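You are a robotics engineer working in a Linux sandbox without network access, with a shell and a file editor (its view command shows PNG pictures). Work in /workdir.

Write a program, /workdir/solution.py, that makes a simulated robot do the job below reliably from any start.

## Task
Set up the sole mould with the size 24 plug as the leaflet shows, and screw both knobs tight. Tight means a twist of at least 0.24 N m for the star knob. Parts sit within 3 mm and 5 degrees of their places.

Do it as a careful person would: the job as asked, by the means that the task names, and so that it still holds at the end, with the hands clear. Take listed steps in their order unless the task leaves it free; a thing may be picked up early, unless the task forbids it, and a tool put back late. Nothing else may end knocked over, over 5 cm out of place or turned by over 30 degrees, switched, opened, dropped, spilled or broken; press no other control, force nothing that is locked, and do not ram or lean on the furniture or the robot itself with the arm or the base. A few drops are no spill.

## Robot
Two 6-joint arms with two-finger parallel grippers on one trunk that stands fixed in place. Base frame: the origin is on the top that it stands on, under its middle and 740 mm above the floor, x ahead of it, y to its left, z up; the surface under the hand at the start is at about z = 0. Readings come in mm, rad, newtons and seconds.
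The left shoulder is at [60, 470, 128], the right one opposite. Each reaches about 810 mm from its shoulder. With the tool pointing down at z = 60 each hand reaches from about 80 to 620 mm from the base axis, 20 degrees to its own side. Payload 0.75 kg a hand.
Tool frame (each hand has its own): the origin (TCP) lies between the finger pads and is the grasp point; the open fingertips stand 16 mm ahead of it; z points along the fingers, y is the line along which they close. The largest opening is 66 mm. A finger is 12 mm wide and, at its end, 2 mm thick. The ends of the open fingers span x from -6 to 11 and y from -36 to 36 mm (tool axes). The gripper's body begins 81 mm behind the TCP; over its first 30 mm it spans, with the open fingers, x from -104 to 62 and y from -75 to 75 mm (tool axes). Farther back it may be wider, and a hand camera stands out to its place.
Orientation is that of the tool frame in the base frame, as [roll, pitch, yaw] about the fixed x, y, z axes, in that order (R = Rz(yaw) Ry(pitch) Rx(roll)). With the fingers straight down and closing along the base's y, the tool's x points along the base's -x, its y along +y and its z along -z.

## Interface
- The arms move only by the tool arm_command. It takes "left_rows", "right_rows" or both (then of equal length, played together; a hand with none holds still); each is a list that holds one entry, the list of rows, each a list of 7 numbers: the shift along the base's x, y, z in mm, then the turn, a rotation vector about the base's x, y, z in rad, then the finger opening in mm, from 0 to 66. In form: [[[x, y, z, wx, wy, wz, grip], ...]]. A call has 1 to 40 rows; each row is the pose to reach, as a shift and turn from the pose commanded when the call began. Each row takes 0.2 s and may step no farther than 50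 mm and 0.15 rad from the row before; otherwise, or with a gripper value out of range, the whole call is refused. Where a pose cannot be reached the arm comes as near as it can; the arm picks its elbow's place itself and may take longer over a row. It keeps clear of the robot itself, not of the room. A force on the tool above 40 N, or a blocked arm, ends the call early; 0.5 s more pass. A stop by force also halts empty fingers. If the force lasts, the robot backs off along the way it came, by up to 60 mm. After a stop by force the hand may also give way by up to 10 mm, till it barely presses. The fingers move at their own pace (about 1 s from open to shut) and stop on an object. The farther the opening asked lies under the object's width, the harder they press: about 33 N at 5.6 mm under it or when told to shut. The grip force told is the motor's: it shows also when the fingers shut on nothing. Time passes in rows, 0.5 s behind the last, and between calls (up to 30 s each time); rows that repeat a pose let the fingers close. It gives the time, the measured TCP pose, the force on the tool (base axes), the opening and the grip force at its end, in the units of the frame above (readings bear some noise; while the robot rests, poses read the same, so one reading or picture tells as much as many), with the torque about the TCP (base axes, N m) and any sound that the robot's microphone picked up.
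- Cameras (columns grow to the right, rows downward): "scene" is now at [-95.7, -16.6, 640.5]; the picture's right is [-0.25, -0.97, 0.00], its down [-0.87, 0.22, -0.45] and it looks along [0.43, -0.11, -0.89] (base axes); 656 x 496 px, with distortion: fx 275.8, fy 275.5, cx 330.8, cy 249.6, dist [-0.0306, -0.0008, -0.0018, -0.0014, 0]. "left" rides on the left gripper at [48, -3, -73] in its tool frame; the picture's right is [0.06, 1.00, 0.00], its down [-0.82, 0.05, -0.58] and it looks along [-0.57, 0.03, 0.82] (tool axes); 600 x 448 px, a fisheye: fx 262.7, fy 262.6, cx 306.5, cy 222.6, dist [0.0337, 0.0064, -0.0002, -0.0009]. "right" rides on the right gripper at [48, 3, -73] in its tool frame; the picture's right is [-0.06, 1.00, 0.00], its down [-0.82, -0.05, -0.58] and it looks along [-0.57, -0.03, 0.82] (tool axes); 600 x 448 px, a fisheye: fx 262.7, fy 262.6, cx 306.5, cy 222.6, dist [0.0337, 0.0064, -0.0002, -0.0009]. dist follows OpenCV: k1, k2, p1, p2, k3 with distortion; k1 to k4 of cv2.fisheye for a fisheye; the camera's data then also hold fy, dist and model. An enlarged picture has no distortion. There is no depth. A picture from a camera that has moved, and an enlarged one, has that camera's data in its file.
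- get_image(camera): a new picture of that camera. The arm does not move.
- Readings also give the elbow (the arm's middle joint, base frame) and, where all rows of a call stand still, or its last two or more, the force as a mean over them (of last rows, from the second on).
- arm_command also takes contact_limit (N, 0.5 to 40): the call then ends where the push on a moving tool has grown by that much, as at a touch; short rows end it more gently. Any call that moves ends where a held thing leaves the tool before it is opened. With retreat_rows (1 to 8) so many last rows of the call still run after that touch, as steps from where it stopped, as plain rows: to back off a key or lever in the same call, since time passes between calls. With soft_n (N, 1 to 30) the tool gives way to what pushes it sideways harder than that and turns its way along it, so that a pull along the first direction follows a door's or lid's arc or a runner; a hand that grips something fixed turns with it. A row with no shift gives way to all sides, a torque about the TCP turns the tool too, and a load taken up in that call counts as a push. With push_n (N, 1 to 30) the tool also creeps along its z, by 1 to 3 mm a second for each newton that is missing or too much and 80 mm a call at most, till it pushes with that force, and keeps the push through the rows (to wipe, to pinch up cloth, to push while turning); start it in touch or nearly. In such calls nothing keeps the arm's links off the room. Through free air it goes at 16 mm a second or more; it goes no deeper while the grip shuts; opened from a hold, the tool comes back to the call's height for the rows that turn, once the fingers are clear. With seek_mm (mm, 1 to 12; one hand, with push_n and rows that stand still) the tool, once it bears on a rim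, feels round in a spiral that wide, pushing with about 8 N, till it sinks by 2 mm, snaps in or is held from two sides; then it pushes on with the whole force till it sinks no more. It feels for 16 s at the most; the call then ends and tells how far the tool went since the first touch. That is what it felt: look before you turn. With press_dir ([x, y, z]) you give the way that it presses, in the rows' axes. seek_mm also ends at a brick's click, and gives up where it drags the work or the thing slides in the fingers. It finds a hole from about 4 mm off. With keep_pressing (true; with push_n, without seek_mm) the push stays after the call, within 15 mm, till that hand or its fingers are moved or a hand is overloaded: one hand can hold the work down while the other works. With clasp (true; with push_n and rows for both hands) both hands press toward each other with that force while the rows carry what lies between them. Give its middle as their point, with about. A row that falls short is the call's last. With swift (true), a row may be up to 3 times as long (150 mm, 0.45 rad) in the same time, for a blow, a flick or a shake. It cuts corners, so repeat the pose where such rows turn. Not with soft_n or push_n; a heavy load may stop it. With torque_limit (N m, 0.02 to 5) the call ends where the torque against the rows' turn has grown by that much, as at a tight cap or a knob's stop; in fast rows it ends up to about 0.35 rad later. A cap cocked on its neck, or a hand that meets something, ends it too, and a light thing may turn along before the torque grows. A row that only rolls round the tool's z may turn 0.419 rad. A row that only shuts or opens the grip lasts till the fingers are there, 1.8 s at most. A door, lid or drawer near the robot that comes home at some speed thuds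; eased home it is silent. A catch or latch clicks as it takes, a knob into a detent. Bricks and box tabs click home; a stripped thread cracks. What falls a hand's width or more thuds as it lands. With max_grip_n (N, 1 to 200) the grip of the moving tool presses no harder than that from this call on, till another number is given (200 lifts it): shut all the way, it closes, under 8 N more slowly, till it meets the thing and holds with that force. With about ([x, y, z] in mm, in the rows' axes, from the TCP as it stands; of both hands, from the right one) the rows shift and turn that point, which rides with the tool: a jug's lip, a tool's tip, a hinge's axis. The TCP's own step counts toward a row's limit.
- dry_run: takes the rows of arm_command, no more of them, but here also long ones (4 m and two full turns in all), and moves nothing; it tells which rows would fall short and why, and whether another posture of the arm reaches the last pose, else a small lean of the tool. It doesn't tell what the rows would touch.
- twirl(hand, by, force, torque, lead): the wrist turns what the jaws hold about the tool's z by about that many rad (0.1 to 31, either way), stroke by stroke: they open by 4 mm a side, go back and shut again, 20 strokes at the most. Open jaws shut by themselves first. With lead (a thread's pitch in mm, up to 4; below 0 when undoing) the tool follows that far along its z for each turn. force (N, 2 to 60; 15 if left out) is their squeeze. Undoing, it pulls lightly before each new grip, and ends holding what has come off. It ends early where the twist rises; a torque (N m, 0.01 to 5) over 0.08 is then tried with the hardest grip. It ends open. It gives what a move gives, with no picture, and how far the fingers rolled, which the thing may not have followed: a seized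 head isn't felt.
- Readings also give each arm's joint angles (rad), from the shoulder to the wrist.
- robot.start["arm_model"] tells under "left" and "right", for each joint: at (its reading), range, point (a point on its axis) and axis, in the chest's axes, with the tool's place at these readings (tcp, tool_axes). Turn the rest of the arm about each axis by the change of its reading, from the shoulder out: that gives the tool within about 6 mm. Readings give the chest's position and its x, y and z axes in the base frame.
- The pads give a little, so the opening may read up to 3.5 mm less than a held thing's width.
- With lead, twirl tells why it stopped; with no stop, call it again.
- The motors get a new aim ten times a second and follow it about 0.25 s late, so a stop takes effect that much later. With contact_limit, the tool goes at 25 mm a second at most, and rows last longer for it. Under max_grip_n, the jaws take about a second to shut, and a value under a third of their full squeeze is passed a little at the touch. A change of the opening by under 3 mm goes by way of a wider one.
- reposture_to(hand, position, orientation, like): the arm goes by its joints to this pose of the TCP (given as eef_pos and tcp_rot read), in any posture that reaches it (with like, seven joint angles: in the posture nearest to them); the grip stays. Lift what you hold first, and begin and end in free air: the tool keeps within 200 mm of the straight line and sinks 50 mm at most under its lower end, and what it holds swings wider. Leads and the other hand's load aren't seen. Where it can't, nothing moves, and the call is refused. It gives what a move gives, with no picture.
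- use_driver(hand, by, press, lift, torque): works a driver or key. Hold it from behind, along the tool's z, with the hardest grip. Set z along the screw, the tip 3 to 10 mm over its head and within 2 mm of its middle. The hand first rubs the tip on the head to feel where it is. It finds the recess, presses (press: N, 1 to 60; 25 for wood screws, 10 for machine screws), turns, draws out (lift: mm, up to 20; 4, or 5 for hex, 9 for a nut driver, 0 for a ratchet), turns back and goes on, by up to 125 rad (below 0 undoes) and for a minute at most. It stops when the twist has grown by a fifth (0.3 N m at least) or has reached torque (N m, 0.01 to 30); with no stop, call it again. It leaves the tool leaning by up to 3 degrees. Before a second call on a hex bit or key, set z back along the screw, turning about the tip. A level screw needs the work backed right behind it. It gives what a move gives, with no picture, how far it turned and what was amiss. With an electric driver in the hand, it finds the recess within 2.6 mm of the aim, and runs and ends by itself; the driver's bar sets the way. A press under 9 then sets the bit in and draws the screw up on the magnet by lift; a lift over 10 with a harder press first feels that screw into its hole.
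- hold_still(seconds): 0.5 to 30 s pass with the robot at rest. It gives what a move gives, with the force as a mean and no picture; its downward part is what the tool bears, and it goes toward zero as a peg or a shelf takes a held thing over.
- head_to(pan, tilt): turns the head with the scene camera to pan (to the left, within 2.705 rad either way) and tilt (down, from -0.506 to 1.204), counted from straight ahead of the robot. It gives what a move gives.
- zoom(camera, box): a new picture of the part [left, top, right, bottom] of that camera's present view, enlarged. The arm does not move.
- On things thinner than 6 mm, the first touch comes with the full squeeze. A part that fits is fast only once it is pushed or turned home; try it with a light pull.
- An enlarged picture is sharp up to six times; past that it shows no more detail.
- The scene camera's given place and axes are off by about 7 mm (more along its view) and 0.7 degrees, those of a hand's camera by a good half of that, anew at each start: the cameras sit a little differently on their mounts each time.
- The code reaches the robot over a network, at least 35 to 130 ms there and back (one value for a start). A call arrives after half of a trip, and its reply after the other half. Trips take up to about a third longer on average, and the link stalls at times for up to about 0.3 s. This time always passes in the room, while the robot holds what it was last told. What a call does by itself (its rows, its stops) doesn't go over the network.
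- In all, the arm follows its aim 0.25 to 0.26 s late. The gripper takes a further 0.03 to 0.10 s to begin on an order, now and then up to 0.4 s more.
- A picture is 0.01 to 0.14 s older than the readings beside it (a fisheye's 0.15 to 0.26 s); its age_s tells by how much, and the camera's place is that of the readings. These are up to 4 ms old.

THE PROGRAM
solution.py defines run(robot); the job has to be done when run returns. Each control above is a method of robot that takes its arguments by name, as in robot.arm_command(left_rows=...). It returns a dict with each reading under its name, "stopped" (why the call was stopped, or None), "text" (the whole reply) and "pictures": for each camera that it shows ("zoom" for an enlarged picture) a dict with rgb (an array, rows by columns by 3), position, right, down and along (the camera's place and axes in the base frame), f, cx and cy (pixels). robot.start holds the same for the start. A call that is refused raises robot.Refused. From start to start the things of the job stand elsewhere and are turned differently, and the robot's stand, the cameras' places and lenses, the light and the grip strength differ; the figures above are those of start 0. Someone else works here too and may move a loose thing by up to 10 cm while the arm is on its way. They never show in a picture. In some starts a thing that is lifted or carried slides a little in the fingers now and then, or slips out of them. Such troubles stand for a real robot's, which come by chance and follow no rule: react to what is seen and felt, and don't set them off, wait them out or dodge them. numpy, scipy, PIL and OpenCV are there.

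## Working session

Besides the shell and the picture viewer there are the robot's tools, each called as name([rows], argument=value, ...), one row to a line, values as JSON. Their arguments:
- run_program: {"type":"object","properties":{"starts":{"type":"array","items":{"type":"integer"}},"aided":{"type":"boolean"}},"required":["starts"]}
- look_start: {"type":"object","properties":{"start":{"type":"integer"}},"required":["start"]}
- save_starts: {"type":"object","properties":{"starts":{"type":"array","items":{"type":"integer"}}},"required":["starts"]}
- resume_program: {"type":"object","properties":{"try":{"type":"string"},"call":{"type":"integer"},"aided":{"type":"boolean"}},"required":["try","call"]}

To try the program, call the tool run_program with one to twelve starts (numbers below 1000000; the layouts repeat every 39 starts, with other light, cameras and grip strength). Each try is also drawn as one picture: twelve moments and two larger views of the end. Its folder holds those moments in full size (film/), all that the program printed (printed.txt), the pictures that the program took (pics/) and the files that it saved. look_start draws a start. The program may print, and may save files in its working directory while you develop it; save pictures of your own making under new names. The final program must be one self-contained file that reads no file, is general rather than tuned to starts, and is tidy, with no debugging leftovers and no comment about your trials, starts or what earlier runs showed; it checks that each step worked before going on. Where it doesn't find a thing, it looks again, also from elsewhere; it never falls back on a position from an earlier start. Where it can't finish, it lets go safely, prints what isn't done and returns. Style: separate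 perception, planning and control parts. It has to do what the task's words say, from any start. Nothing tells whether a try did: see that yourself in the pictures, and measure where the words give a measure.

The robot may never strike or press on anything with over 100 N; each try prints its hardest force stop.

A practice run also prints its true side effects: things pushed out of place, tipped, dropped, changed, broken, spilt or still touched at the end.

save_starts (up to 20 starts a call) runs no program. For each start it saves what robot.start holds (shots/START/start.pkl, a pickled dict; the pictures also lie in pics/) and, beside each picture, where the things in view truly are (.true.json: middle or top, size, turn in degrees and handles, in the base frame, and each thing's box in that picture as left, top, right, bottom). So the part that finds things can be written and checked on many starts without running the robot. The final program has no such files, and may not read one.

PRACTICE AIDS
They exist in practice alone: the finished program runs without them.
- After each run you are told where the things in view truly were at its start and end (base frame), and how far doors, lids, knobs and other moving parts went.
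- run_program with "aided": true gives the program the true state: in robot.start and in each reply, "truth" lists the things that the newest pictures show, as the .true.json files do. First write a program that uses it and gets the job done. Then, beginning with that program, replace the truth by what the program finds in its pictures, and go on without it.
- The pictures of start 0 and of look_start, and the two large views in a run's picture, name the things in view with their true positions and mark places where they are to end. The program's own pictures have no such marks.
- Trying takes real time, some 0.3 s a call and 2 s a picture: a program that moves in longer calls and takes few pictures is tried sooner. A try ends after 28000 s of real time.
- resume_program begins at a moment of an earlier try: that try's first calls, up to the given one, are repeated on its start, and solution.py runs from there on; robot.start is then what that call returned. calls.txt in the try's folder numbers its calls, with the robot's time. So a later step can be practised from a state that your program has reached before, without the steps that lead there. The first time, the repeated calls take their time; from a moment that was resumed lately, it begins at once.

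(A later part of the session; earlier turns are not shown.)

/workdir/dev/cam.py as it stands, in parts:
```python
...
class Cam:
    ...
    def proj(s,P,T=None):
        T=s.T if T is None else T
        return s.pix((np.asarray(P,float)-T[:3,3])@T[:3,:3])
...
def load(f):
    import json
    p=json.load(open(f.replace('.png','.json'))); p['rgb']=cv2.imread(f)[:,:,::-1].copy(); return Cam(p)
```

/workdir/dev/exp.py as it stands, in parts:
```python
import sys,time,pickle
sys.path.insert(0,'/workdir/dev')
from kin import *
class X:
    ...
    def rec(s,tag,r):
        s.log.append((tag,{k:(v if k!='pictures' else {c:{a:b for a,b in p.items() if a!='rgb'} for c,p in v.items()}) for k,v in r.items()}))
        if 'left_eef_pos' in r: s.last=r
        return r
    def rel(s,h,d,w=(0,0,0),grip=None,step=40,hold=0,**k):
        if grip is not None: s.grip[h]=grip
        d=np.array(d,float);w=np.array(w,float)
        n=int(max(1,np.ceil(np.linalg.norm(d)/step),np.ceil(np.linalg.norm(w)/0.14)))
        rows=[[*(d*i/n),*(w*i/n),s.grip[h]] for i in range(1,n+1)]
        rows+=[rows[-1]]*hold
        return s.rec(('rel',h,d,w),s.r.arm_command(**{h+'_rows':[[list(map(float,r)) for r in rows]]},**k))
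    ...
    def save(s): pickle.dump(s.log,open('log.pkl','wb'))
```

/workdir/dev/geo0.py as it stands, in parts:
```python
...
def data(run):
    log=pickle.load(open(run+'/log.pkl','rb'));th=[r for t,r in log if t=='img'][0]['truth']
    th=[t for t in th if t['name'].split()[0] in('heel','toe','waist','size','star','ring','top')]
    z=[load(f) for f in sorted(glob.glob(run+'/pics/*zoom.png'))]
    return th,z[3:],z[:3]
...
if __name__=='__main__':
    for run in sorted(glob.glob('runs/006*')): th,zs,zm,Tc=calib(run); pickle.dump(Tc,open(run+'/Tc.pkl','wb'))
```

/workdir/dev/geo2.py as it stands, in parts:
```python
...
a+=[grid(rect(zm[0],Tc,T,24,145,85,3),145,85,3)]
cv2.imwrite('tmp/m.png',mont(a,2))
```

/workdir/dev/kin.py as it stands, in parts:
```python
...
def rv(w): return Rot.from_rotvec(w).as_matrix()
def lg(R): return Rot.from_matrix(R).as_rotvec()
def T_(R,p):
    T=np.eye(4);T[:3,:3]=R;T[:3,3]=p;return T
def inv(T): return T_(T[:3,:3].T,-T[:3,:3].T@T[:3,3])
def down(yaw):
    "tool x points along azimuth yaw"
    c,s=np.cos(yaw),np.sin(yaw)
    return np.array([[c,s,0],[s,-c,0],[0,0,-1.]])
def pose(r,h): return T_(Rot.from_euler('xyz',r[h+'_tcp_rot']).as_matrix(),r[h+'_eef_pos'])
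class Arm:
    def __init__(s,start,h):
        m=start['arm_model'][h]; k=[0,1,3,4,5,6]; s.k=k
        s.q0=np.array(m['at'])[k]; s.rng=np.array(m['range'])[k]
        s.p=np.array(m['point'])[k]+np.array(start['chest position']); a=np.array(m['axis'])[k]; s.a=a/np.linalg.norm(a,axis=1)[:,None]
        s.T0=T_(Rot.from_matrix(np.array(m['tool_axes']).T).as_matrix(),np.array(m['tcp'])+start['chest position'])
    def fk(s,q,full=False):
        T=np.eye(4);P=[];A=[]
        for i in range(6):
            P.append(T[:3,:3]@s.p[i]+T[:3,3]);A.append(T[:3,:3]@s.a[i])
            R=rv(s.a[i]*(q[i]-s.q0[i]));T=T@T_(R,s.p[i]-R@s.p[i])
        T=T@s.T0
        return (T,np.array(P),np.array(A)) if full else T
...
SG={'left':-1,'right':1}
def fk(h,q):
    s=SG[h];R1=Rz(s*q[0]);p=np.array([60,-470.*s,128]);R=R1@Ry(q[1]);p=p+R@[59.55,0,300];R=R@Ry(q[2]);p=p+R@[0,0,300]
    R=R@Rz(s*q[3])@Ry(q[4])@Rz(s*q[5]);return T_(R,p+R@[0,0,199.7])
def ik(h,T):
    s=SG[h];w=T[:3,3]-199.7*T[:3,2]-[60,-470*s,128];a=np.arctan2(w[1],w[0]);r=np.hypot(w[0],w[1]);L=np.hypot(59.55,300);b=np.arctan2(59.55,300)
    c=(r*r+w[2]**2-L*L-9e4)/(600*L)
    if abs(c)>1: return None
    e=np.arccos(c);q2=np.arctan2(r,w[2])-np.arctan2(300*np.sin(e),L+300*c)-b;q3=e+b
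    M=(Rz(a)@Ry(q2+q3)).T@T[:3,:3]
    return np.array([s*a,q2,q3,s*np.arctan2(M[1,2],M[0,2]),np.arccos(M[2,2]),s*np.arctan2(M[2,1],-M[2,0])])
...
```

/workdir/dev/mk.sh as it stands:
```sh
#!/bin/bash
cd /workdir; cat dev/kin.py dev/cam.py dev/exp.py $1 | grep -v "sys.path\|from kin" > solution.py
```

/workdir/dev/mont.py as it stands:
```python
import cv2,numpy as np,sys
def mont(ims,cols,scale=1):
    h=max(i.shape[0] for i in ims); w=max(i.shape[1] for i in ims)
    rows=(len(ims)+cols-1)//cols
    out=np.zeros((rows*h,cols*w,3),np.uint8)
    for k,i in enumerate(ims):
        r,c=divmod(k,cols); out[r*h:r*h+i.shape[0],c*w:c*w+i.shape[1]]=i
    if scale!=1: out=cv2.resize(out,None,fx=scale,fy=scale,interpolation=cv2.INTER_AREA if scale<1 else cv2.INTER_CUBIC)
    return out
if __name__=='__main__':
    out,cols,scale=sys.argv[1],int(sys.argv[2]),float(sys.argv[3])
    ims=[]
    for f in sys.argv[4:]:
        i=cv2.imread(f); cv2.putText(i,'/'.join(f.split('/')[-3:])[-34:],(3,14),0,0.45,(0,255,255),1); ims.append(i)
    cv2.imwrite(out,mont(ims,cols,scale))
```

```bash
cd /workdir; cat >> dev/exp.py <<'E'
def jmove(x,h,T,grip=None):
    if grip is not None: x.grip[h]=grip
    q1=ik(h,T);C=pose(x.last,h);q0=ik(h,C);n=max(2,int(np.ceil(max(abs(q1-q0)*[15,15,15,8,8,9]).max() if 0 else (abs(q1-q0)*[16,16,12,9,9,9]).sum()*.8)))
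    Ts=[fk(h,q0+(q1-q0)*i/n) for i in range(1,n+1)]
    for k in range(0,n,18):
        rows=[[*map(float,A[:3,3]-C[:3,3]),*map(float,lg(A[:3,:3]@C[:3,:3].T)),x.grip[h]] for A in Ts[k:k+18]]
        r=x.rec('m',x.r.arm_command(**{h+'_rows':[rows]}));C=Ts[k:k+18][-1]
    return r
def shot(x,h,box=None):
    st=x.r.hold_still(seconds=0.5);x.rec('still',st)
    x.rec(('img',h),x.r.get_image(camera=h))
    if box: x.rec(('zoom',h),x.r.zoom(camera=h,box=box))
E
cat > dev/e4.py <<'E'
def run(robot):
    x=X(robot);rng=np.random.default_rng(1)
    def park(h):
        jmove(x,h,T_(down(np.pi),[300,-500*SG[h],300]))
    park('left');park('right')
    robot.head_to(pan=0,tilt=1.0)
    r=x.rec('img',robot.get_image(camera='scene')); cam=Cam(r['pictures']['scene'])
    th=r['truth']; pl=[t for t in th if t['name']=='size plug' and t['yaw']==-90]; pl.sort(key=lambda t:t['centre'][0]); m=np.array(pl[0]['centre'])+[110,310,20]
    def z(P,rad):
        P=np.array(P,float);c=cam.proj(P); w=max(55,rad*cam.f[0]/((P-cam.T[:3,3])@cam.T[:3,2])); 
        x.rec(('zoom','scene'),robot.zoom(camera='scene',box=[int(c[0]-w),int(c[1]-w*.756),int(c[0]+w),int(c[1]+w*.756)]))
    z(m,160)
    th=[t for t in th if t['name'].split()[0] in('heel','toe','waist','size','star','ring','top')]
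    for t in th: z(t['centre'],max(t['size'])*.75)
    for h in ('right','left'):
        tg=[m]*8+[np.array(t['centre']) for t in th for k in range(2 if 'plate' in t['name'] else 1)]
        first=True
        for P in tg:
            for tries in range(60):
                R=rv([*rng.normal(0,.1,2),0])@down(rng.uniform(-np.pi,np.pi));p=P+[*rng.normal(0,25,2),0];p[2]=rng.uniform(85,170) if P is m else rng.uniform(70,130)
                q=ik(h,T_(R,p))
                if q is not None and abs(q[5])<2.8 and q[2]>.45 and q[1]<1.1 and q[4]<2.1 and np.hypot(*p[:2])>170 and np.hypot(p[0]-60,p[1]+470*SG[h])>230 and (p[0]<m[0]+50 or abs(p[1]-m[1])>340) and abs(p[1])<480: break
            else: continue
            C=pose(x.last,h)
            if C[2,3]<150: C[2,3]=150; jmove(x,h,C) if ik(h,C) is not None else 0
            U=T_(R,p);U[2,3]=max(150,p[2])
            if ik(h,U) is not None: jmove(x,h,U)
            jmove(x,h,T_(R,p));shot(x,h,[170,20,430,240])
            if first:
                first=False
                for g in (40,20,0,66): x.rel(h,[0,0,0],grip=g);shot(x,h,[170,100,430,320])
        C=pose(x.last,h);C[2,3]=170;jmove(x,h,C);park(h)
    x.save()
E
dev/mk.sh dev/e4.py
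```

```text
(no output)
```

run_program(starts=[7,24], aided=true)

```text
start 7: the program crashed; ended at 259 s after 187 calls; force stops 0; side effects: none; picture: runs/009_start7/film.png
truly, at the start (base frame, mm): heel insert middle [209.0, 2.0, 8.0], turned -138.0 degrees; waist insert middle [237.0, 170.0, 8.0], turned 169.0 degrees; toe insert middle [117.0, 240.0, 8.0], turned -161.0 degrees; size plug middle [133.0, 13.0, 8.0], turned -50.0 degrees; ring plate middle [374.0, 404.0, 7.0], turned -18.0 degrees; top plate middle [422.0, -311.0, 22.0], turned -96.0 degrees; star knob middle [252.0, -368.0, 14.0], turned 128.0 degrees; star knob middle [449.0, -148.0, 14.0], turned -2.0 degrees; mould leaflet middle [616.0, 144.0, 133.0], turned -93.0 degrees; size plug middle [255.0, -280.0, 8.0], turned -90.0 degrees; size plug middle [310.0, -310.0, 8.0], turned -90.0 degrees
truly, at the end (base frame, mm): heel insert middle [209.0, 2.0, 8.0], turned -138.0 degrees; waist insert middle [237.0, 170.0, 8.0], turned 169.0 degrees; toe insert middle [117.0, 240.0, 8.0], turned -161.0 degrees; size plug middle [133.0, 13.0, 8.0], turned -50.0 degrees; ring plate middle [374.0, 404.0, 7.0], turned -18.0 degrees; top plate middle [422.0, -311.0, 22.0], turned -96.0 degrees; star knob middle [252.0, -368.0, 14.0], turned 128.0 degrees; star knob middle [449.0, -148.0, 14.0], turned -2.0 degrees; mould leaflet middle [616.0, 144.0, 133.0], turned -93.0 degrees; size plug middle [310.0, -310.0, 8.0], turned -90.0 degrees; size plug middle [255.0, -280.0, 8.0], turned -90.0 degrees
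Traceback (most recent call last):
  File "solution.py", line 139, in run
    jmove(x,h,T_(R,p));shot(x,h,[170,20,430,240])
    ~~~~~^^^^^^^^^^^^^
  File "solution.py", line 102, in jmove
    q1=ik(h,T);C=pose(x.last,h);q0=ik(h,C);n=max(2,int(np.ceil(max(abs(q1-q0)*[15,15,15,8,8,9]).max() if 0 else (abs(q1-q0)*[16,16,12,9,9,9]).sum()*.8)))
                                                                                                                     ~~^~~
TypeError: unsupported operand type(s) for -: 'float' and 'NoneType'

start 24: the program ran to its end; ended at 361 s after 257 calls; force stops 0; side effects: none; picture: runs/009_start24/film.png
truly, at the start (base frame, mm): heel insert middle [388.0, 153.0, 8.0], turned -4.0 degrees; waist insert middle [154.0, 204.0, 8.0], turned -86.0 degrees; toe insert middle [63.0, 137.0, 8.0], turned 81.0 degrees; size plug middle [159.0, -89.0, 8.0], turned 55.0 degrees; ring plate middle [544.0, 350.0, 7.0], turned 132.0 degrees; top plate middle [351.0, -341.0, 22.0], turned 96.0 degrees; star knob middle [191.0, -14.0, 14.0], turned 140.0 degrees; star knob middle [383.0, -175.0, 14.0], turned 120.0 degrees; size plug middle [260.0, -360.0, 8.0], turned -90.0 degrees; sealed wax tin middle [595.0, -420.0, 30.0], turned -78.0 degrees; size plug middle [205.0, -330.0, 8.0], turned -90.0 degrees; mould leaflet middle [569.0, -14.0, 133.0], turned -88.0 degrees
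truly, at the end (base frame, mm): heel insert middle [388.0, 153.0, 8.0], turned -4.0 degrees; waist insert middle [154.0, 204.0, 8.0], turned -86.0 degrees; toe insert middle [63.0, 137.0, 8.0], turned 81.0 degrees; size plug middle [159.0, -89.0, 8.0], turned 55.0 degrees; ring plate middle [544.0, 350.0, 7.0], turned 132.0 degrees; top plate middle [391.0, -428.0, 22.0], turned 96.0 degrees; star knob middle [191.0, -14.0, 14.0], turned 140.0 degrees; star knob middle [383.0, -175.0, 14.0], turned 120.0 degrees; size plug middle [260.0, -360.0, 8.0], turned -90.0 degrees; size plug middle [205.0, -330.0, 8.0], turned -90.0 degrees; sealed wax tin middle [595.0, -420.0, 30.0], turned -78.0 degrees
```

```bash
cd /workdir; mkdir -p src; cat > src/00_head.py <<'E'
"""Sets up the sole mould: heel and toe, waist, size 24 plug, ring plate, top plate, two knobs.

The file has four parts: geometry (frames, the arms, the shapes of the parts), perception, planning and
control. Lengths are in mm, angles in rad. Poses are 4 x 4 matrices in the world frame, which is the base
frame as the scene camera sees it, levelled on the table top.
"""
import cv2
import numpy as np
from scipy.interpolate import CubicSpline
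from scipy.spatial.transform import Rotation

E
cat > src/10_geometry.py <<'E'
# ======================================================================================================
# Geometry
# ======================================================================================================

UP = np.array([0.0, 0.0, 1.0])


def turn(vector):
    return cv2.Rodrigues(np.asarray(vector, float))[0]


def turn_vector(rotation):
    return Rotation.from_matrix(rotation).as_rotvec()


def about_y(angle):
    c, s = np.cos(angle), np.sin(angle)
    return np.array([[c, 0, s], [0, 1, 0], [-s, 0, c]])


def about_z(angle):
    c, s = np.cos(angle), np.sin(angle)
    return np.array([[c, -s, 0], [s, c, 0], [0, 0, 1]])


def frame(rotation=None, place=(0, 0, 0)):
    pose = np.eye(4)
    if rotation is not None:
        pose[:3, :3] = rotation
    pose[:3, 3] = place
    return pose


def flat(x, y, yaw=0.0, z=0.0):
    return frame(about_z(yaw), (x, y, z))


def inverse(pose):
    return frame(pose[:3, :3].T, -pose[:3, :3].T @ pose[:3, 3])


def carry(pose, points):
    return np.asarray(points, float) @ pose[:3, :3].T + pose[:3, 3]


def shifted(pose, by):
    return frame(pose[:3, :3], pose[:3, 3] + by)


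def nudged(pose, step):
    """The pose shifted by step[:3] and turned about its own origin by step[3:], both in world axes."""
    return frame(turn(step[3:]) @ pose[:3, :3], pose[:3, 3] + step[:3])


def difference(pose, other):
    """The step that takes other to pose."""
    return np.r_[pose[:3, 3] - other[:3, 3], turn_vector(pose[:3, :3] @ other[:3, :3].T)]


def yaw_of(pose):
    return np.arctan2(pose[1, 0], pose[0, 0])


def tilt_of(pose):
    return np.arccos(np.clip(pose[2, 2], -1, 1))


def wrapped(angle, period=2 * np.pi):
    return (angle + period / 2) % period - period / 2


def norm(vectors):
    return np.linalg.norm(vectors, axis=-1)


def unit(vectors):
    return vectors / (norm(vectors)[..., None] + 1e-12)


def fingers_down(yaw):
    """The tool's axes with the fingers straight down and its x along the given heading."""
    return about_z(yaw) @ np.diag([1.0, -1.0, -1.0])


E
cat > src/20_shapes.py <<'E'
# ---- Shapes. A part's frame lies under its middle, with x from heel to toe. ----

def respaced(points, step=0.5):
    loop = np.r_[points, points[:1]]
    run = np.r_[0, np.cumsum(norm(np.diff(loop, axis=0)))]
    at = np.linspace(0, run[-1], int(run[-1] / step), endpoint=False)
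    return np.c_[np.interp(at, run, loop[:, 0]), np.interp(at, run, loop[:, 1])]


def outward(outline):
    along = unit(np.roll(outline, -1, 0) - np.roll(outline, 1, 0))
    return np.c_[along[:, 1], -along[:, 0]]


def circle(radius, middle=(0, 0), ripple=0.0):
    angle = np.linspace(0, 2 * np.pi, 240, endpoint=False)
    return respaced((radius + ripple * np.cos(6 * angle))[:, None] * np.c_[np.cos(angle), np.sin(angle)] + middle)


def rectangle(length, width, radius=0.0, middle=(0, 0)):
    points = []
    for k, corner in enumerate([(1, 1), (-1, 1), (-1, -1), (1, -1)]):
        angle = np.linspace(k, k + 1, 8) * np.pi / 2
        centre = np.multiply(corner, (length / 2 - radius, width / 2 - radius))
        points.extend(centre + (radius + 1e-3) * np.c_[np.cos(angle), np.sin(angle)])
    return respaced(np.array(points) + middle)


SOLE_POINTS = [
    (78, 3), (76, 10), (70, 18.5), (60, 26), (50, 30), (40, 31.7), (30, 31.8), (20, 30.7), (10, 28.7), (0, 26.7),
    (-10, 25.2), (-20, 24.8), (-35, 25.05), (-50, 24.8), (-60, 23.3), (-70, 18), (-76, 9.5), (-78, -1), (-76, -10.5),
    (-70, -19), (-60, -24), (-50, -25.5), (-35, -26.2), (-20, -27.2), (-5, -29), (10, -31), (20, -32), (30, -32),
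    (40, -30.7), (50, -27.8), (60, -23), (70, -15.5), (76.5, -5)]


def sole(inset=0.0, first=-99.0, last=99.0):
    """The cavity's outline, drawn in by inset and cut off at two places along its length."""
    loop = np.array(SOLE_POINTS + SOLE_POINTS[:1], float)
    run = np.r_[0, np.cumsum(norm(np.diff(loop, axis=0)))]
    outline = CubicSpline(run, loop, bc_type="periodic")(np.linspace(0, run[-1], 1600, endpoint=False))
    outline -= inset * outward(outline)
    return respaced(outline[(outline[:, 0] >= first) & (outline[:, 0] <= last)])


class Prism:
    """An upright prism with holes. edges names the edges that show: t(op), b(ottom) and s(ides)."""

    def __init__(self, outline, bottom, top, holes=(), edges="tbs", hole_edges="tb"):
        self.bottom, self.top = bottom, top
        self.loops = [(outline, outward(outline), edges)] + [(hole, -outward(hole), hole_edges) for hole in holes]
        self.corner = outline.min(0) - 12
        size = np.ceil((outline.max(0) + 12 - self.corner) * 4).astype(int)
        inside = np.zeros(size[::-1], np.uint8)
        for k, (loop, _, _) in enumerate(self.loops):
            cv2.fillPoly(inside, [np.rint((loop - self.corner) * 64).astype(np.int32)], int(k == 0), shift=4)
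        self.depth = (cv2.distanceTransform(inside, cv2.DIST_L2, 5)
                      - cv2.distanceTransform(1 - inside, cv2.DIST_L2, 5)) / 4

    def depth_at(self, points):
        """How far the points lie inside the outline, seen from above; below zero outside it."""
        cell = np.rint((points[..., :2] - self.corner) * 4).astype(int)
        return self.depth[np.clip(cell[..., 1], 0, len(self.depth) - 1),
                          np.clip(cell[..., 0], 0, self.depth.shape[1] - 1)]

    def hides(self, points, eye, margin):
        """Which points the prism covers, grown by margin, for an eye that lies above them."""
        rise = np.maximum(eye[2] - points[:, 2], 1e-3)
        low = np.maximum(self.bottom, points[:, 2] + 0.8)
        heights = low[:, None] + (self.top - low)[:, None] * np.linspace(0, 1, 7)
        passing = points[:, None] + ((heights - points[:, 2:]) / rise[:, None])[..., None] * (eye - points)[:, None]
        return (low < self.top) & (self.depth_at(passing).max(1) > -margin)

    def edge_points(self, eye, spacing):
        """Rows of point, direction and weight along the edges that are turned to the eye."""
        rows = []
        for loop, normal, edges in self.loops:
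            facing = np.sum(normal * unit(eye[:2] - loop), 1)
            wall = np.sum(normal * (eye[:2] - loop), 1) / np.hypot(norm(eye[:2] - loop), eye[2] - self.bottom)
            smooth = np.sum(np.roll(normal, 2, 0) * np.roll(normal, -2, 0), 1) > 0.7
            chosen = smooth & (np.arange(len(loop)) % int(np.clip(spacing * 2, 1, len(loop) // 12)) == 0)
            along = np.c_[-normal[:, 1], normal[:, 0], np.zeros(len(loop))]
            for letter, height, keep, weight in (("t", self.top, chosen, 1.0),
                                                 ("b", self.bottom, chosen & (wall > 0.1), 0.5)):
                if letter in edges:
                    count = keep.sum()
                    rows.append(np.c_[loop[keep], np.full(count, height), along[keep], np.full(count, weight)])
            if "s" in edges:
                heights = np.arange(self.bottom + 1.5, self.top - 1, min(spacing, 3.0))
                for k in np.flatnonzero(facing * np.roll(facing, -1) < 0):
                    rows.append(np.c_[np.tile(loop[k], (len(heights), 1)), heights,
                                      np.tile([0, 0, 1, 0.7], (len(heights), 1))])
        return np.concatenate(rows) if rows else np.zeros((0, 7))


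MOULD_TOP = 24.0
CAVITY_FLOOR = 16.0
RING_THICKNESS = 14.0
TOP_THICKNESS = 10.0
PLATES_TOP = MOULD_TOP + RING_THICKNESS + TOP_THICKNESS
STUD_TOP = 60.0
POSTS = ((-86.0, -37.0), (86.0, 37.0))
PLUG_HOLE = (-11.6, 0.2)
PLATE_HOLES = [circle(6.8, POSTS[0]), circle(8.8, POSTS[1])]

# Where each part's frame lies in the mould's frame when the part is in its place.
SEATS = {
    "heel": flat(-54.3, 0, z=CAVITY_FLOOR),
    "toe": flat(44.3, 0, z=CAVITY_FLOOR),
    "waist": flat(-10, 0, z=CAVITY_FLOOR),
    "plug": flat(*PLUG_HOLE, z=CAVITY_FLOOR),
    "ring": flat(0, 0, z=MOULD_TOP),
    "top": flat(0, 0, z=MOULD_TOP + RING_THICKNESS),
}

SHAPES = {
    "mould": [Prism(rectangle(230, 144), CAVITY_FLOOR, MOULD_TOP, [sole()], edges="t"),
              Prism(rectangle(230, 144), 0, CAVITY_FLOOR, edges="b"),
              Prism(circle(6, POSTS[0]), MOULD_TOP, 44, edges="bs"),
              Prism(circle(8, POSTS[1]), MOULD_TOP, 44, edges="bs"),
              Prism(circle(4, POSTS[0]), 49, STUD_TOP - 1, edges="s"),
              Prism(circle(4, POSTS[1]), 49, STUD_TOP - 1, edges="s"),
              Prism(circle(3.2, POSTS[0]), STUD_TOP - 1, STUD_TOP, edges="t"),
              Prism(circle(3.2, POSTS[1]), STUD_TOP - 1, STUD_TOP, edges="t")],
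    "heel": [Prism(sole(0.7, last=-31.3) - SEATS["heel"][:2, 3], 0, 16)],
    "toe": [Prism(sole(0.7, first=11.3) - SEATS["toe"][:2, 3], 0, 16)],
    "waist": [Prism(sole(0.7, -30.3, 10.3) - SEATS["waist"][:2, 3], 0, 16,
                    [circle(9.7, PLUG_HOLE - SEATS["waist"][:2, 3])])],
    "plug": [Prism(circle(9), 0, 16)],
    "ring": [Prism(rectangle(210, 110, 6), 0, RING_THICKNESS, [sole()] + PLATE_HOLES)],
    "top": [Prism(rectangle(210, 110, 6), 0, TOP_THICKNESS, PLATE_HOLES, hole_edges="t"),
            Prism(rectangle(60, 12, 1), TOP_THICKNESS, 35, edges="bs"),
            Prism(rectangle(68, 20, 2), 35, 43, edges="")],
    "knob": [Prism(circle(16.6, ripple=1.4), 11, 27), Prism(circle(12), 0, 11, edges="bs")],
}


E
cat > src/30_camera.py <<'E'
# ======================================================================================================
# Perception
# ======================================================================================================

class Picture:
    """One picture with its lens. Points are given in the camera's frame."""

    def __init__(self, data):
        self.rgb = np.ascontiguousarray(data["rgb"][..., :3])
        self.size = np.array(self.rgb.shape[1::-1])
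        self.focal = np.array([data["f"], data.get("fy", data["f"])], float)
        self.centre = np.array([data["cx"], data["cy"]], float)
        self.model, self.dist = data.get("model"), data.get("dist")
        axes = Rotation.from_matrix(np.array([data["right"], data["down"], data["along"]], float).T)
        self.reported = frame(axes.as_matrix(), data["position"])
        self.smooth = cv2.GaussianBlur(self.rgb.astype(np.float32), (0, 0), 0.7)
        self.usable = np.zeros(self.rgb.shape[:2], np.uint8)
        self.usable[3:-3, 3:-3] = 1

    def pixels(self, points):
        x, y, z = np.moveaxis(np.asarray(points, float), -1, 0)
        k = self.dist
        if self.model == "fisheye":
            radius = np.hypot(x, y) + 1e-9
            angle = np.arctan2(radius, z)
            scale = angle * np.polyval([k[3], k[2], k[1], k[0], 1], angle ** 2) / radius
            u, v = x * scale, y * scale
        else:
            u, v = x / np.maximum(z, 1e-3), y / np.maximum(z, 1e-3)
            if k is not None:
                r2 = np.minimum(u * u + v * v, 4.0)
                scale = np.polyval([k[4], k[1], k[0], 1], r2)
                u, v = (u * scale + 2 * k[2] * u * v + k[3] * (r2 + 2 * u * u),
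                        v * scale + 2 * k[3] * u * v + k[2] * (r2 + 2 * v * v))
        return np.stack([u, v], -1) * self.focal + self.centre

    def gradient(self, points):
        """The pixels' derivative by the points, n x 2 x 3."""
        here = self.pixels(points)
        return np.stack([(self.pixels(points + step) - here) * 100 for step in np.eye(3) / 100], -1)

    def shows(self, pixels):
        cell = np.clip(np.rint(pixels), 0, self.size - 1).astype(int)
        return self.usable[cell[..., 1], cell[..., 0]] > 0

    def colours(self, pixels):
        pixels = np.asarray(pixels, np.float32)
        return cv2.remap(self.smooth, pixels[..., 0], pixels[..., 1], cv2.INTER_LINEAR,
                         borderMode=cv2.BORDER_REPLICATE)

    def contrast(self, pixels, normals, offsets):
        """The strength of an edge at each offset along each normal, against the brightness there."""
        line = pixels[:, None] + normals[:, None] * offsets[None, :, None]
        across, along = normals[:, None] * 0.7, np.c_[-normals[:, 1], normals[:, 0]][:, None]
        ahead = sum(self.colours(line + across + k * along) for k in (-1, 0, 1)) / 3
        behind = sum(self.colours(line - across + k * along) for k in (-1, 0, 1)) / 3
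        step = norm(ahead - behind)
        return step, step / (40 + (ahead + behind).mean(-1) / 2)


class Belief:
    """A pose and its covariance, in the terms of nudged()."""

    def __init__(self, pose, spread):
        self.pose = pose
        self.cov = np.diag(np.square(spread)) if np.ndim(spread) == 1 else spread

    @property
    def place(self):
        return self.pose[:3, 3]


class Thing(Belief):
    def __init__(self, kind, pose, spread=np.zeros(6)):
        super().__init__(pose, spread)
        self.kind, self.shape = kind, SHAPES[kind]


class View(Belief):
    """The pictures that one camera took from one pose."""

    def __init__(self, pictures, pose, spread=np.zeros(6)):
        super().__init__(pose, spread)
        self.pictures = pictures


class Trace:
    """The edge points of one thing that one picture should show."""

    def __init__(self, view, picture, thing, others):
        self.view, self.picture, self.thing = view, picture, thing
        eye = carry(inverse(thing.pose), view.place)
        spacing = max(4 * norm(eye) / picture.focal[0], 3.0 if thing.kind in LARGE else 1.2)
        rows = np.concatenate([prism.edge_points(eye, spacing) for prism in thing.shape])
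        rows = rows[picture.shows(picture.pixels(carry(inverse(view.pose) @ thing.pose, rows[:, :3])))]
        for prism in thing.shape:
            own = abs(prism.depth_at(rows[:, :3])) < 0.5
            rows = rows[~np.where(own, prism.hides(rows[:, :3], eye, -0.6), prism.hides(rows[:, :3], eye, 0.7))]
        for other in others:
            if other is not thing and len(rows) and may_cover(other, thing, view.place):
                back = inverse(other.pose)
                for prism in other.shape:
                    rows = rows[~prism.hides(carry(back @ thing.pose, rows[:, :3]), carry(back, view.place), 0.7)]
        self.points, self.directions, self.weights = rows[:, :3], rows[:, 3:6], rows[:, 6]

    def project(self):
        """Sets the points' pixels, their edges' normals and the pixels' derivatives by the two poses."""
        world = carry(self.thing.pose, self.points)
        axes = self.view.pose[:3, :3]
        local = (world - self.view.place) @ axes
        self.pixels = self.picture.pixels(local)
        slope = self.picture.gradient(local) @ axes.T
        along = unit(np.einsum("nij,nj->ni", slope, self.directions @ self.thing.pose[:3, :3].T))
        self.normals = np.c_[along[:, 1], -along[:, 0]]
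        self.by_thing = np.concatenate([slope, np.cross((world - self.thing.place)[:, None], slope)], -1)
        self.by_view = -np.concatenate([slope, np.cross((world - self.view.place)[:, None], slope)], -1)

    def match(self, reach):
        """Finds for each point the most likely edge within reach pixels; returns its offset and weight."""
        offsets = np.arange(-np.ceil(reach) - 1, np.ceil(reach) + 1.1, 0.5)
        step, strength = self.picture.contrast(self.pixels, self.normals, offsets)
        peak = np.zeros(step.shape, bool)
        peak[:, 1:-1] = (step[:, 1:-1] >= step[:, :-2]) & (step[:, 1:-1] > step[:, 2:])
        merit = peak * np.sqrt(np.minimum(strength, 0.5)) * np.exp(-0.7 * (offsets / reach) ** 2)
        rows, best = np.arange(len(step)), np.clip(merit.argmax(1), 1, len(offsets) - 2)
        before, at, after = step[rows, best - 1], step[rows, best], step[rows, best + 1]
        offset = offsets[best] + np.clip(0.25 * (before - after) / np.minimum(before - 2 * at + after, -1e-6), -1, 1)
        return offset, peak[rows, best] * np.clip((strength[rows, best] - 0.03) / 0.1, 0, 1)


LARGE = ("mould", "ring", "top")
RADIUS = {kind: max(norm(prism.loops[0][0]).max() for prism in shape) for kind, shape in SHAPES.items()}


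def may_cover(other, thing, eye):
    sight = unit(thing.place - eye)
    return norm(np.cross(other.place - eye, sight)) < RADIUS[other.kind] + RADIUS[thing.kind] + 40


def traces_of(views, things, others):
    traces = [Trace(view, picture, thing, others) for view in views for picture in view.pictures for thing in things]
    traces = [trace for trace in traces if len(trace.points) >= 6]
    for trace in traces:
        trace.project()
    return traces


def fit(views, things, others=(), reaches=(6, 4, 3, 2, 1.5, 1.5)):
    """Moves the views and things, as far as their covariances allow, till the edges meet the pictures."""
    free = [item for item in list(views) + list(things) if item.cov.any()]
    slot = {id(item): slice(6 * k, 6 * k + 6) for k, item in enumerate(free)}
    priors = [(item.pose, np.linalg.inv(item.cov + np.diag([1e-6] * 3 + [1e-10] * 3))) for item in free]
    for round_, reach in enumerate(reaches):
        if round_ % 3 == 0:
            traces = traces_of(views, things, list(things) + list(others))
        matrix, vector = np.zeros((6 * len(free),) * 2), np.zeros(6 * len(free))
        for item, (pose, information) in zip(free, priors):
            at = slot[id(item)]
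            matrix[at, at] = information
            vector[at] = information @ difference(pose, item.pose)
        for trace in traces:
            trace.project()
            offset, weight = trace.match(reach)
            # Neighbouring points share their errors, so a long trace counts for less per point.
            weight = weight * trace.weights / (1 + (offset / (0.4 * reach)) ** 2) / (0.3 + len(offset) / 200)
            parts = [(slot[id(item)], np.einsum("ni,nij->nj", trace.normals, slope))
                     for item, slope in ((trace.view, trace.by_view), (trace.thing, trace.by_thing))
                     if id(item) in slot]
            for at, rows in parts:
                vector[at] += rows.T @ (weight * offset)
                for other, columns in parts:
                    matrix[at, other] += rows.T @ (weight[:, None] * columns)
        cov = np.linalg.inv(matrix)
        for item in free:
            item.pose = nudged(item.pose, (cov @ vector)[slot[id(item)]])
    for item in free:
        item.cov = cov[slot[id(item)], slot[id(item)]]


def support(views, thing, others=()):
    """The share of the thing's visible edge points that lie on an edge, and how many are visible."""
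    hits = total = count = 0
    for trace in traces_of(views, [thing], others):
        offset, weight = trace.match(2.0)
        hits += np.sum(trace.weights * weight * np.exp(-(offset / 1.5) ** 2))
        total += trace.weights.sum()
        count += len(offset)
    return hits / max(total, 1), count


def sweep(traces, slopes, steps, reach=60):
    """Scores each row of steps by how well the traces meet edges when moved along their slopes."""
    offsets = np.arange(-reach, reach + 1.0)
    score = np.zeros(len(steps))
    total = 0
    for trace, slope in zip(traces, slopes):
        stride = max(1, len(trace.points) // 150)
        pixels, normals, weights = trace.pixels[::stride], trace.normals[::stride], trace.weights[::stride]
        strength = np.clip((trace.picture.contrast(pixels, normals, offsets)[1] - 0.03) / 0.15, 0, 1)
        strength = cv2.GaussianBlur(strength, (5, 1), 1.0)
        across = np.einsum("ni,nij->nj", normals, slope[::stride]) @ steps.T
        cell = np.clip(np.rint(across).astype(int) + reach, 0, 2 * reach)
        score += weights @ np.take_along_axis(strength, cell, 1)
        total += weights.sum()
    return score / max(total, 1)


def grid(*axes):
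    return np.stack(np.meshgrid(*axes, indexing="ij"), -1).reshape(-1, len(axes))


E
cat > dev/lib.py <<'E'
import glob,sys,json,pickle,os
for f in sorted(glob.glob('/workdir/src/*.py')): exec(compile(open(f).read(),f,'exec'),globals())
sys.path.insert(0,'/workdir/dev')
from mont import mont
np.set_printoptions(precision=2,suppress=True,linewidth=170)
def pdata(f):
    p=json.load(open(f.replace('.png','.json'))); p['rgb']=cv2.imread(f)[:,:,::-1].copy(); return p
def pic(f): return Picture(pdata(f))
def draw(view,things,k=0,scale=1,others=()):
    p=view.pictures[k];im=cv2.resize(p.rgb[:,:,::-1],None,fx=scale,fy=scale,interpolation=cv2.INTER_CUBIC).copy()
    for t in traces_of([View([p],view.pose)],things,list(things)+list(others)):
        o,w=t.match(2)
        for uv,a,b in zip(t.pixels,o,w):
            cv2.circle(im,tuple(np.rint(((uv+.5)*scale-.5)*16).astype(int).tolist()),12,(0,255,0) if b>.3 and abs(a)<1.2 else (255,0,255),-1,cv2.LINE_AA,4)
    return im
KIND={'heel':'heel','toe':'toe','waist':'waist','size':'plug','star':'knob','ring':'ring','top':'top'}
def truths(th): return [(KIND[t['name'].split()[0]],flat(*t['centre'][:2],np.radians(t['yaw']))) for t in th if t['name'].split()[0] in KIND]
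def mould_truth(th):
    pl=sorted([t['centre'] for t in th if t['name']=='size plug' and t['yaw']==-90]);return flat(pl[0][0]+110,pl[0][1]+310,-np.pi/2)
E
cat > dev/geo3.py <<'E'
from lib import *
def scene(run,n=None):
    fs=sorted(glob.glob(run+'/pics/*.png'));k=[i for i,f in enumerate(fs) if 'scene' in f][1];zs=[]
    for f in fs[k+1:]:
        if 'zoom' not in f: break
        zs.append(pic(f))
    th=json.load(open(run.replace('runs/','').split('start')[1].join(['shots/','/pics/000_scene.true.json'])))['things']
    if os.path.exists(run+'/log.pkl'): th=[r for t,r in pickle.load(open(run+'/log.pkl','rb')) if t=='img'][0]['truth']
    T=[Thing(k,p,[.3,.3,0,0,0,.005 if k not in('plug',) else 0]) for k,p in truths(th)]+[Thing('mould',mould_truth(th),[3,3,0,0,0,.02])]
    v=View(zs,zs[0].reported,[7,7,10,.012,.012,.012])
    for sc in (4,1):
        tr=traces_of([v],T,T);st=grid(np.arange(-10,11)*.0008*sc,np.arange(-10,11)*.0008*sc,np.arange(-4,5)*.001*sc,np.arange(-4,5)*1.*sc)
        B=np.zeros((6,4));B[3:,:3]=v.pose[:3,:3];B[:3,3]=v.pose[:3,2]
        s=sweep(tr,[t.by_view@B for t in tr],st);v.pose=nudged(v.pose,B@st[s.argmax()])
    fit([v],T,reaches=(8,6,4,3,2,2,1.5,1.5,1.5))
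    return v,T,th
if __name__=='__main__':
  for run in sorted(glob.glob('runs/006*'))+sorted(glob.glob('runs/009*')):
    v,T,th=scene(run);print(run,difference(v.pose,v.pictures[0].reported)*[1,1,1,57,57,57],T[-1].place,np.degrees(yaw_of(T[-1].pose)),[(t.kind,round(support([v],t,T)[0],2)) for t in T].__repr__().replace('np.float64',''))
    pickle.dump((v.pose,[(t.kind,t.pose) for t in T]),open(run+'/scene.pkl','wb'))
    if run.endswith('9'): cv2.imwrite('tmp/m.png',mont([draw(v,T,k,1.4)[60:-60,90:-90] for k in (1,2,3,4,8,9)],3))
E
time python3 dev/geo3.py
```

```text
runs/006_start10 [ 2.93  0.36 -9.76  0.06  0.28  0.23] [365.93 -70.43   0.  ] -89.96334101001236 [('heel', (0.77)), ('waist', (0.72)), ('toe', (0.84)), ('plug', (0.88)), ('ring', (0.88)), ('top', (0.93)), ('knob', (0.84)), ('knob', (0.78)), ('plug', (0.85)), ('plug', (0.81)), ('mould', (0.73))]
runs/006_start3 [ 7.22  1.45  0.63 -0.39 -0.38  0.28] [316.11 -19.95   0.  ] -90.02330344393432 [('heel', (0.75)), ('waist', (0.73)), ('toe', (0.82)), ('plug', (0.72)), ('ring', (0.93)), ('top', (0.95)), ('knob', (0.83)), ('knob', (0.88)), ('plug', (0.8)), ('plug', (0.77)), ('mould', (0.79))]
runs/006_start9 [-8.77 -3.5  15.69  1.01  0.2   0.24] [366.13 -70.5    0.  ] -89.98870237324577 [('heel', (0.86)), ('waist', (0.62)), ('toe', (0.86)), ('plug', (0.79)), ('ring', (0.88)), ('top', (0.93)), ('knob', (0.82)), ('knob', (0.8)), ('plug', (0.77)), ('plug', (0.76)), ('mould', (0.76))]
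runs/009_start24 [-11.42  -3.29  15.85   0.44  -0.53   0.15] [315.65 -20.12   0.  ] -90.06632212324165 [('heel', (0.83)), ('waist', (0.67)), ('toe', (0.73)), ('plug', (0.74)), ('ring', (0.93)), ('top', (0.91)), ('knob', (0.87)), ('knob', (0.83)), ('plug', (0.8)), ('plug', (0.77)), ('mould', (0.7))]
runs/009_start7 [-11.85  -2.94   8.86   0.35  -0.11  -0.31] [366.16  30.03   0.  ] -90.01661503995273 [('heel', (0.83)), ('waist', (0.75)), ('toe', (0.8)), ('plug', (0.71)), ('ring', (0.92)), ('top', (0.94)), ('knob', (0.78)), ('knob', (0.8)), ('plug', (0.79)), ('plug', (0.81)), ('mould', (0.72))]
real	0m43.106s
user	0m58.579s
sys	0m9.724s
```

View /workdir/tmp/m.png

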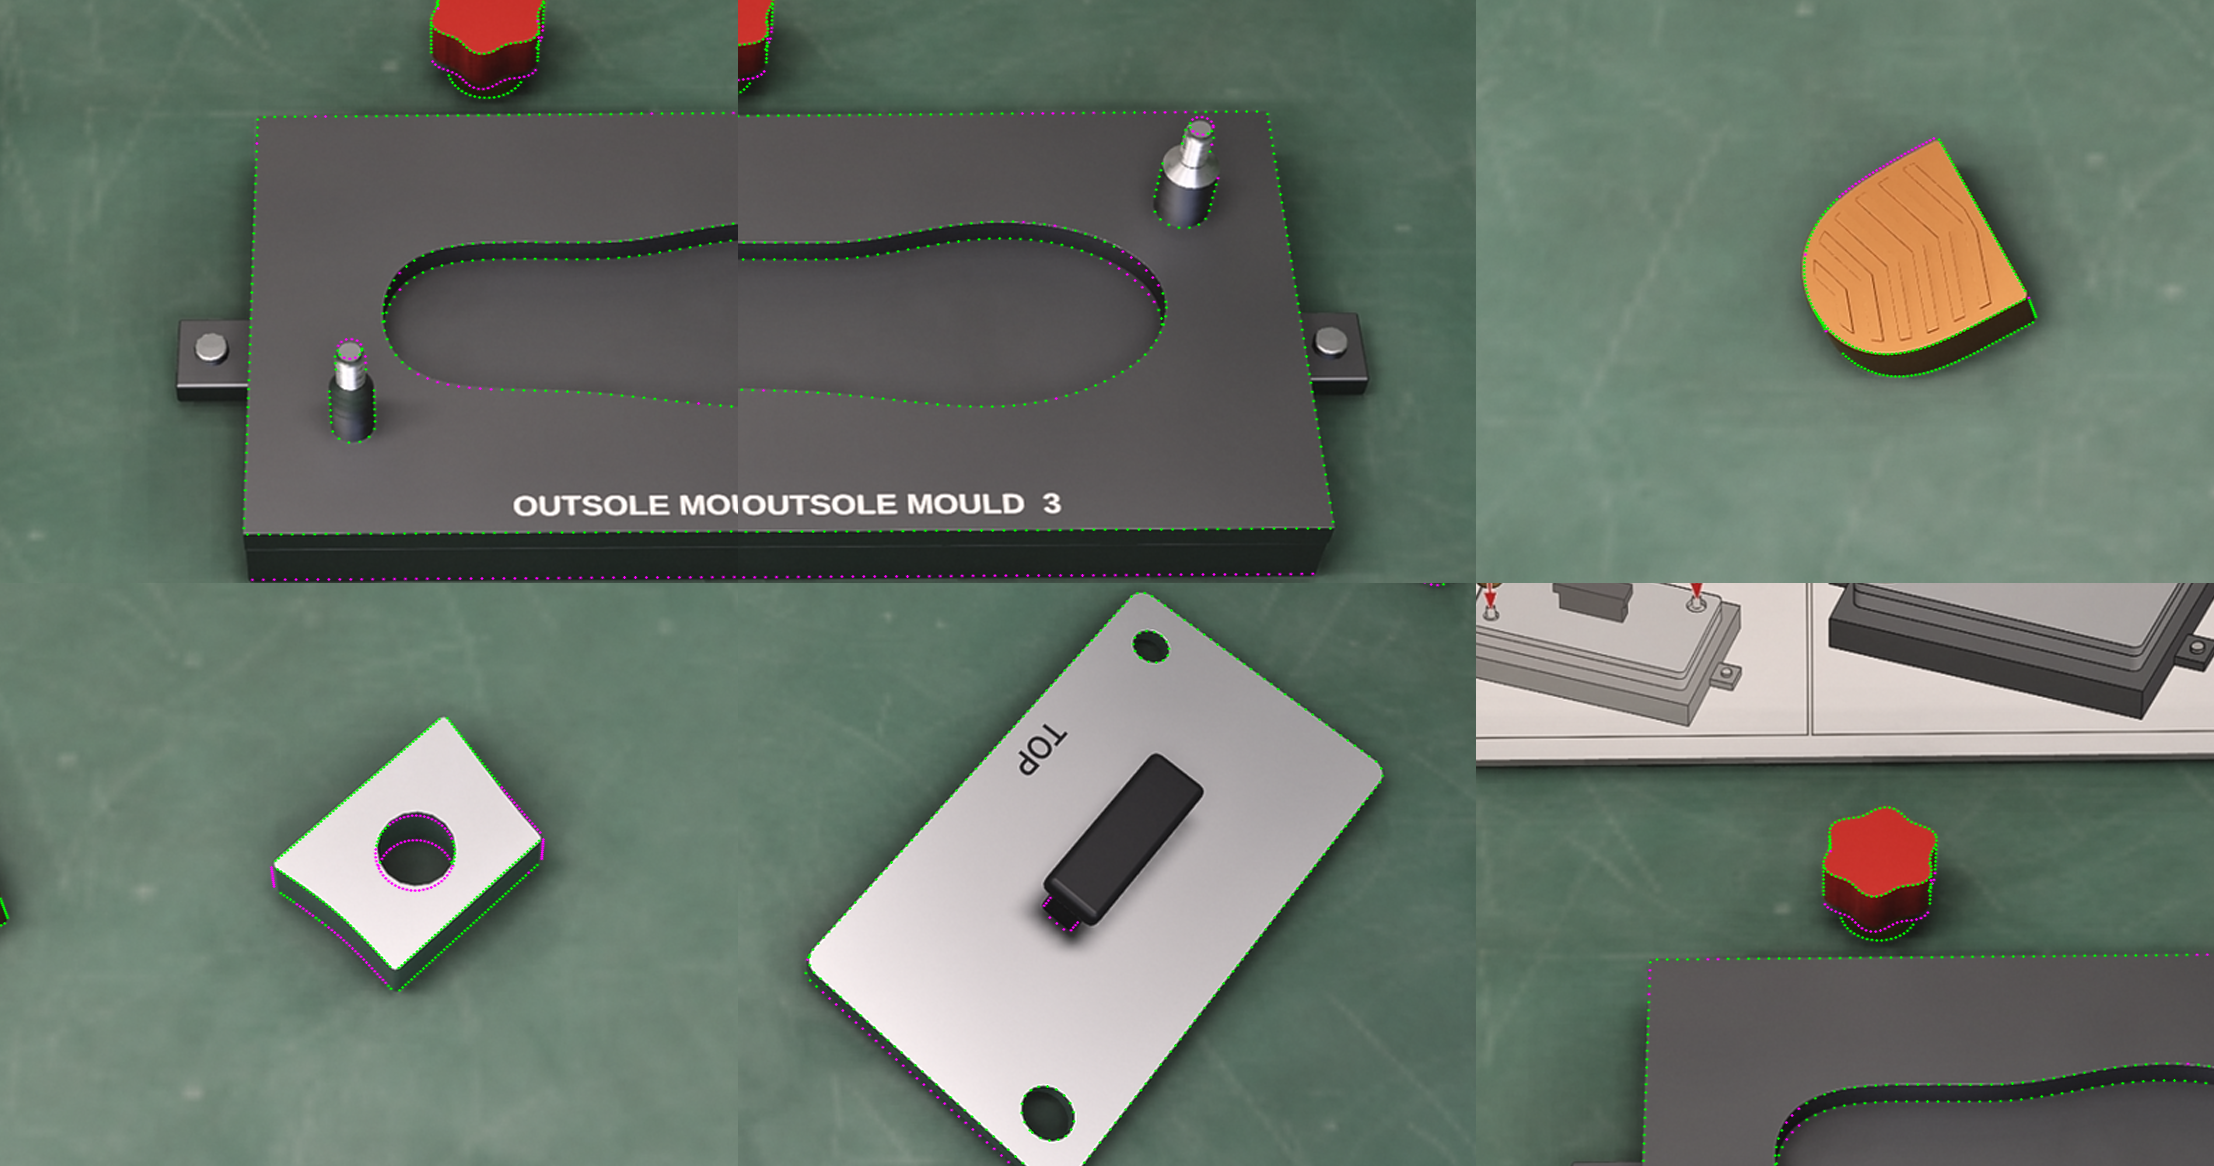

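```bash
cd /workdir; ls runs/009_start24/pics/*.png | sed 's/.*\///' | tr '\n' ' ' | cut -c1-700; python3 - <<'E'
import cv2,glob,sys,numpy as np
sys.path.insert(0,'dev');from mont import mont
fs=sorted(glob.glob('runs/009_start24/pics/*.png'));i=[k for k,f in enumerate(fs) if f.endswith('right.png')][1]
g=lambda f:(255*(cv2.imread(f)/255.)**.55).astype('u1')
a=[g(fs[i+k]) for k in (0,2,4)];b=[g(fs[i+k])[100:548] for k in (9,3,5)]
cv2.imwrite('tmp/m.png',mont(a+b,3))
E
```

```text
000_left.png 000_right.png 000_scene.png 006_scene.png 007_zoom.png 008_zoom.png 009_zoom.png 010_zoom.png 011_zoom.png 012_zoom.png 013_zoom.png 014_zoom.png 015_zoom.png 016_zoom.png 017_zoom.png 025_right.png 026_zoom.png 029_right.png 030_zoom.png 034_right.png 035_zoom.png 038_right.png 039_zoom.png 043_right.png 044_zoom.png 051_right.png 052_zoom.png 059_right.png 060_zoom.png 066_right.png 067_zoom.png 072_right.png 073_zoom.png 080_right.png 081_zoom.png 087_right.png 088_zoom.png 094_right.png 095_zoom.png 103_right.png 104_zoom.png 111_right.png 112_zoom.png 120_right.png 121_zoom.png 130_right.png 131_zoom.png 137_right.png 138_zoom.png 145_right.png 146_zoom.png 152_right.png 15
```

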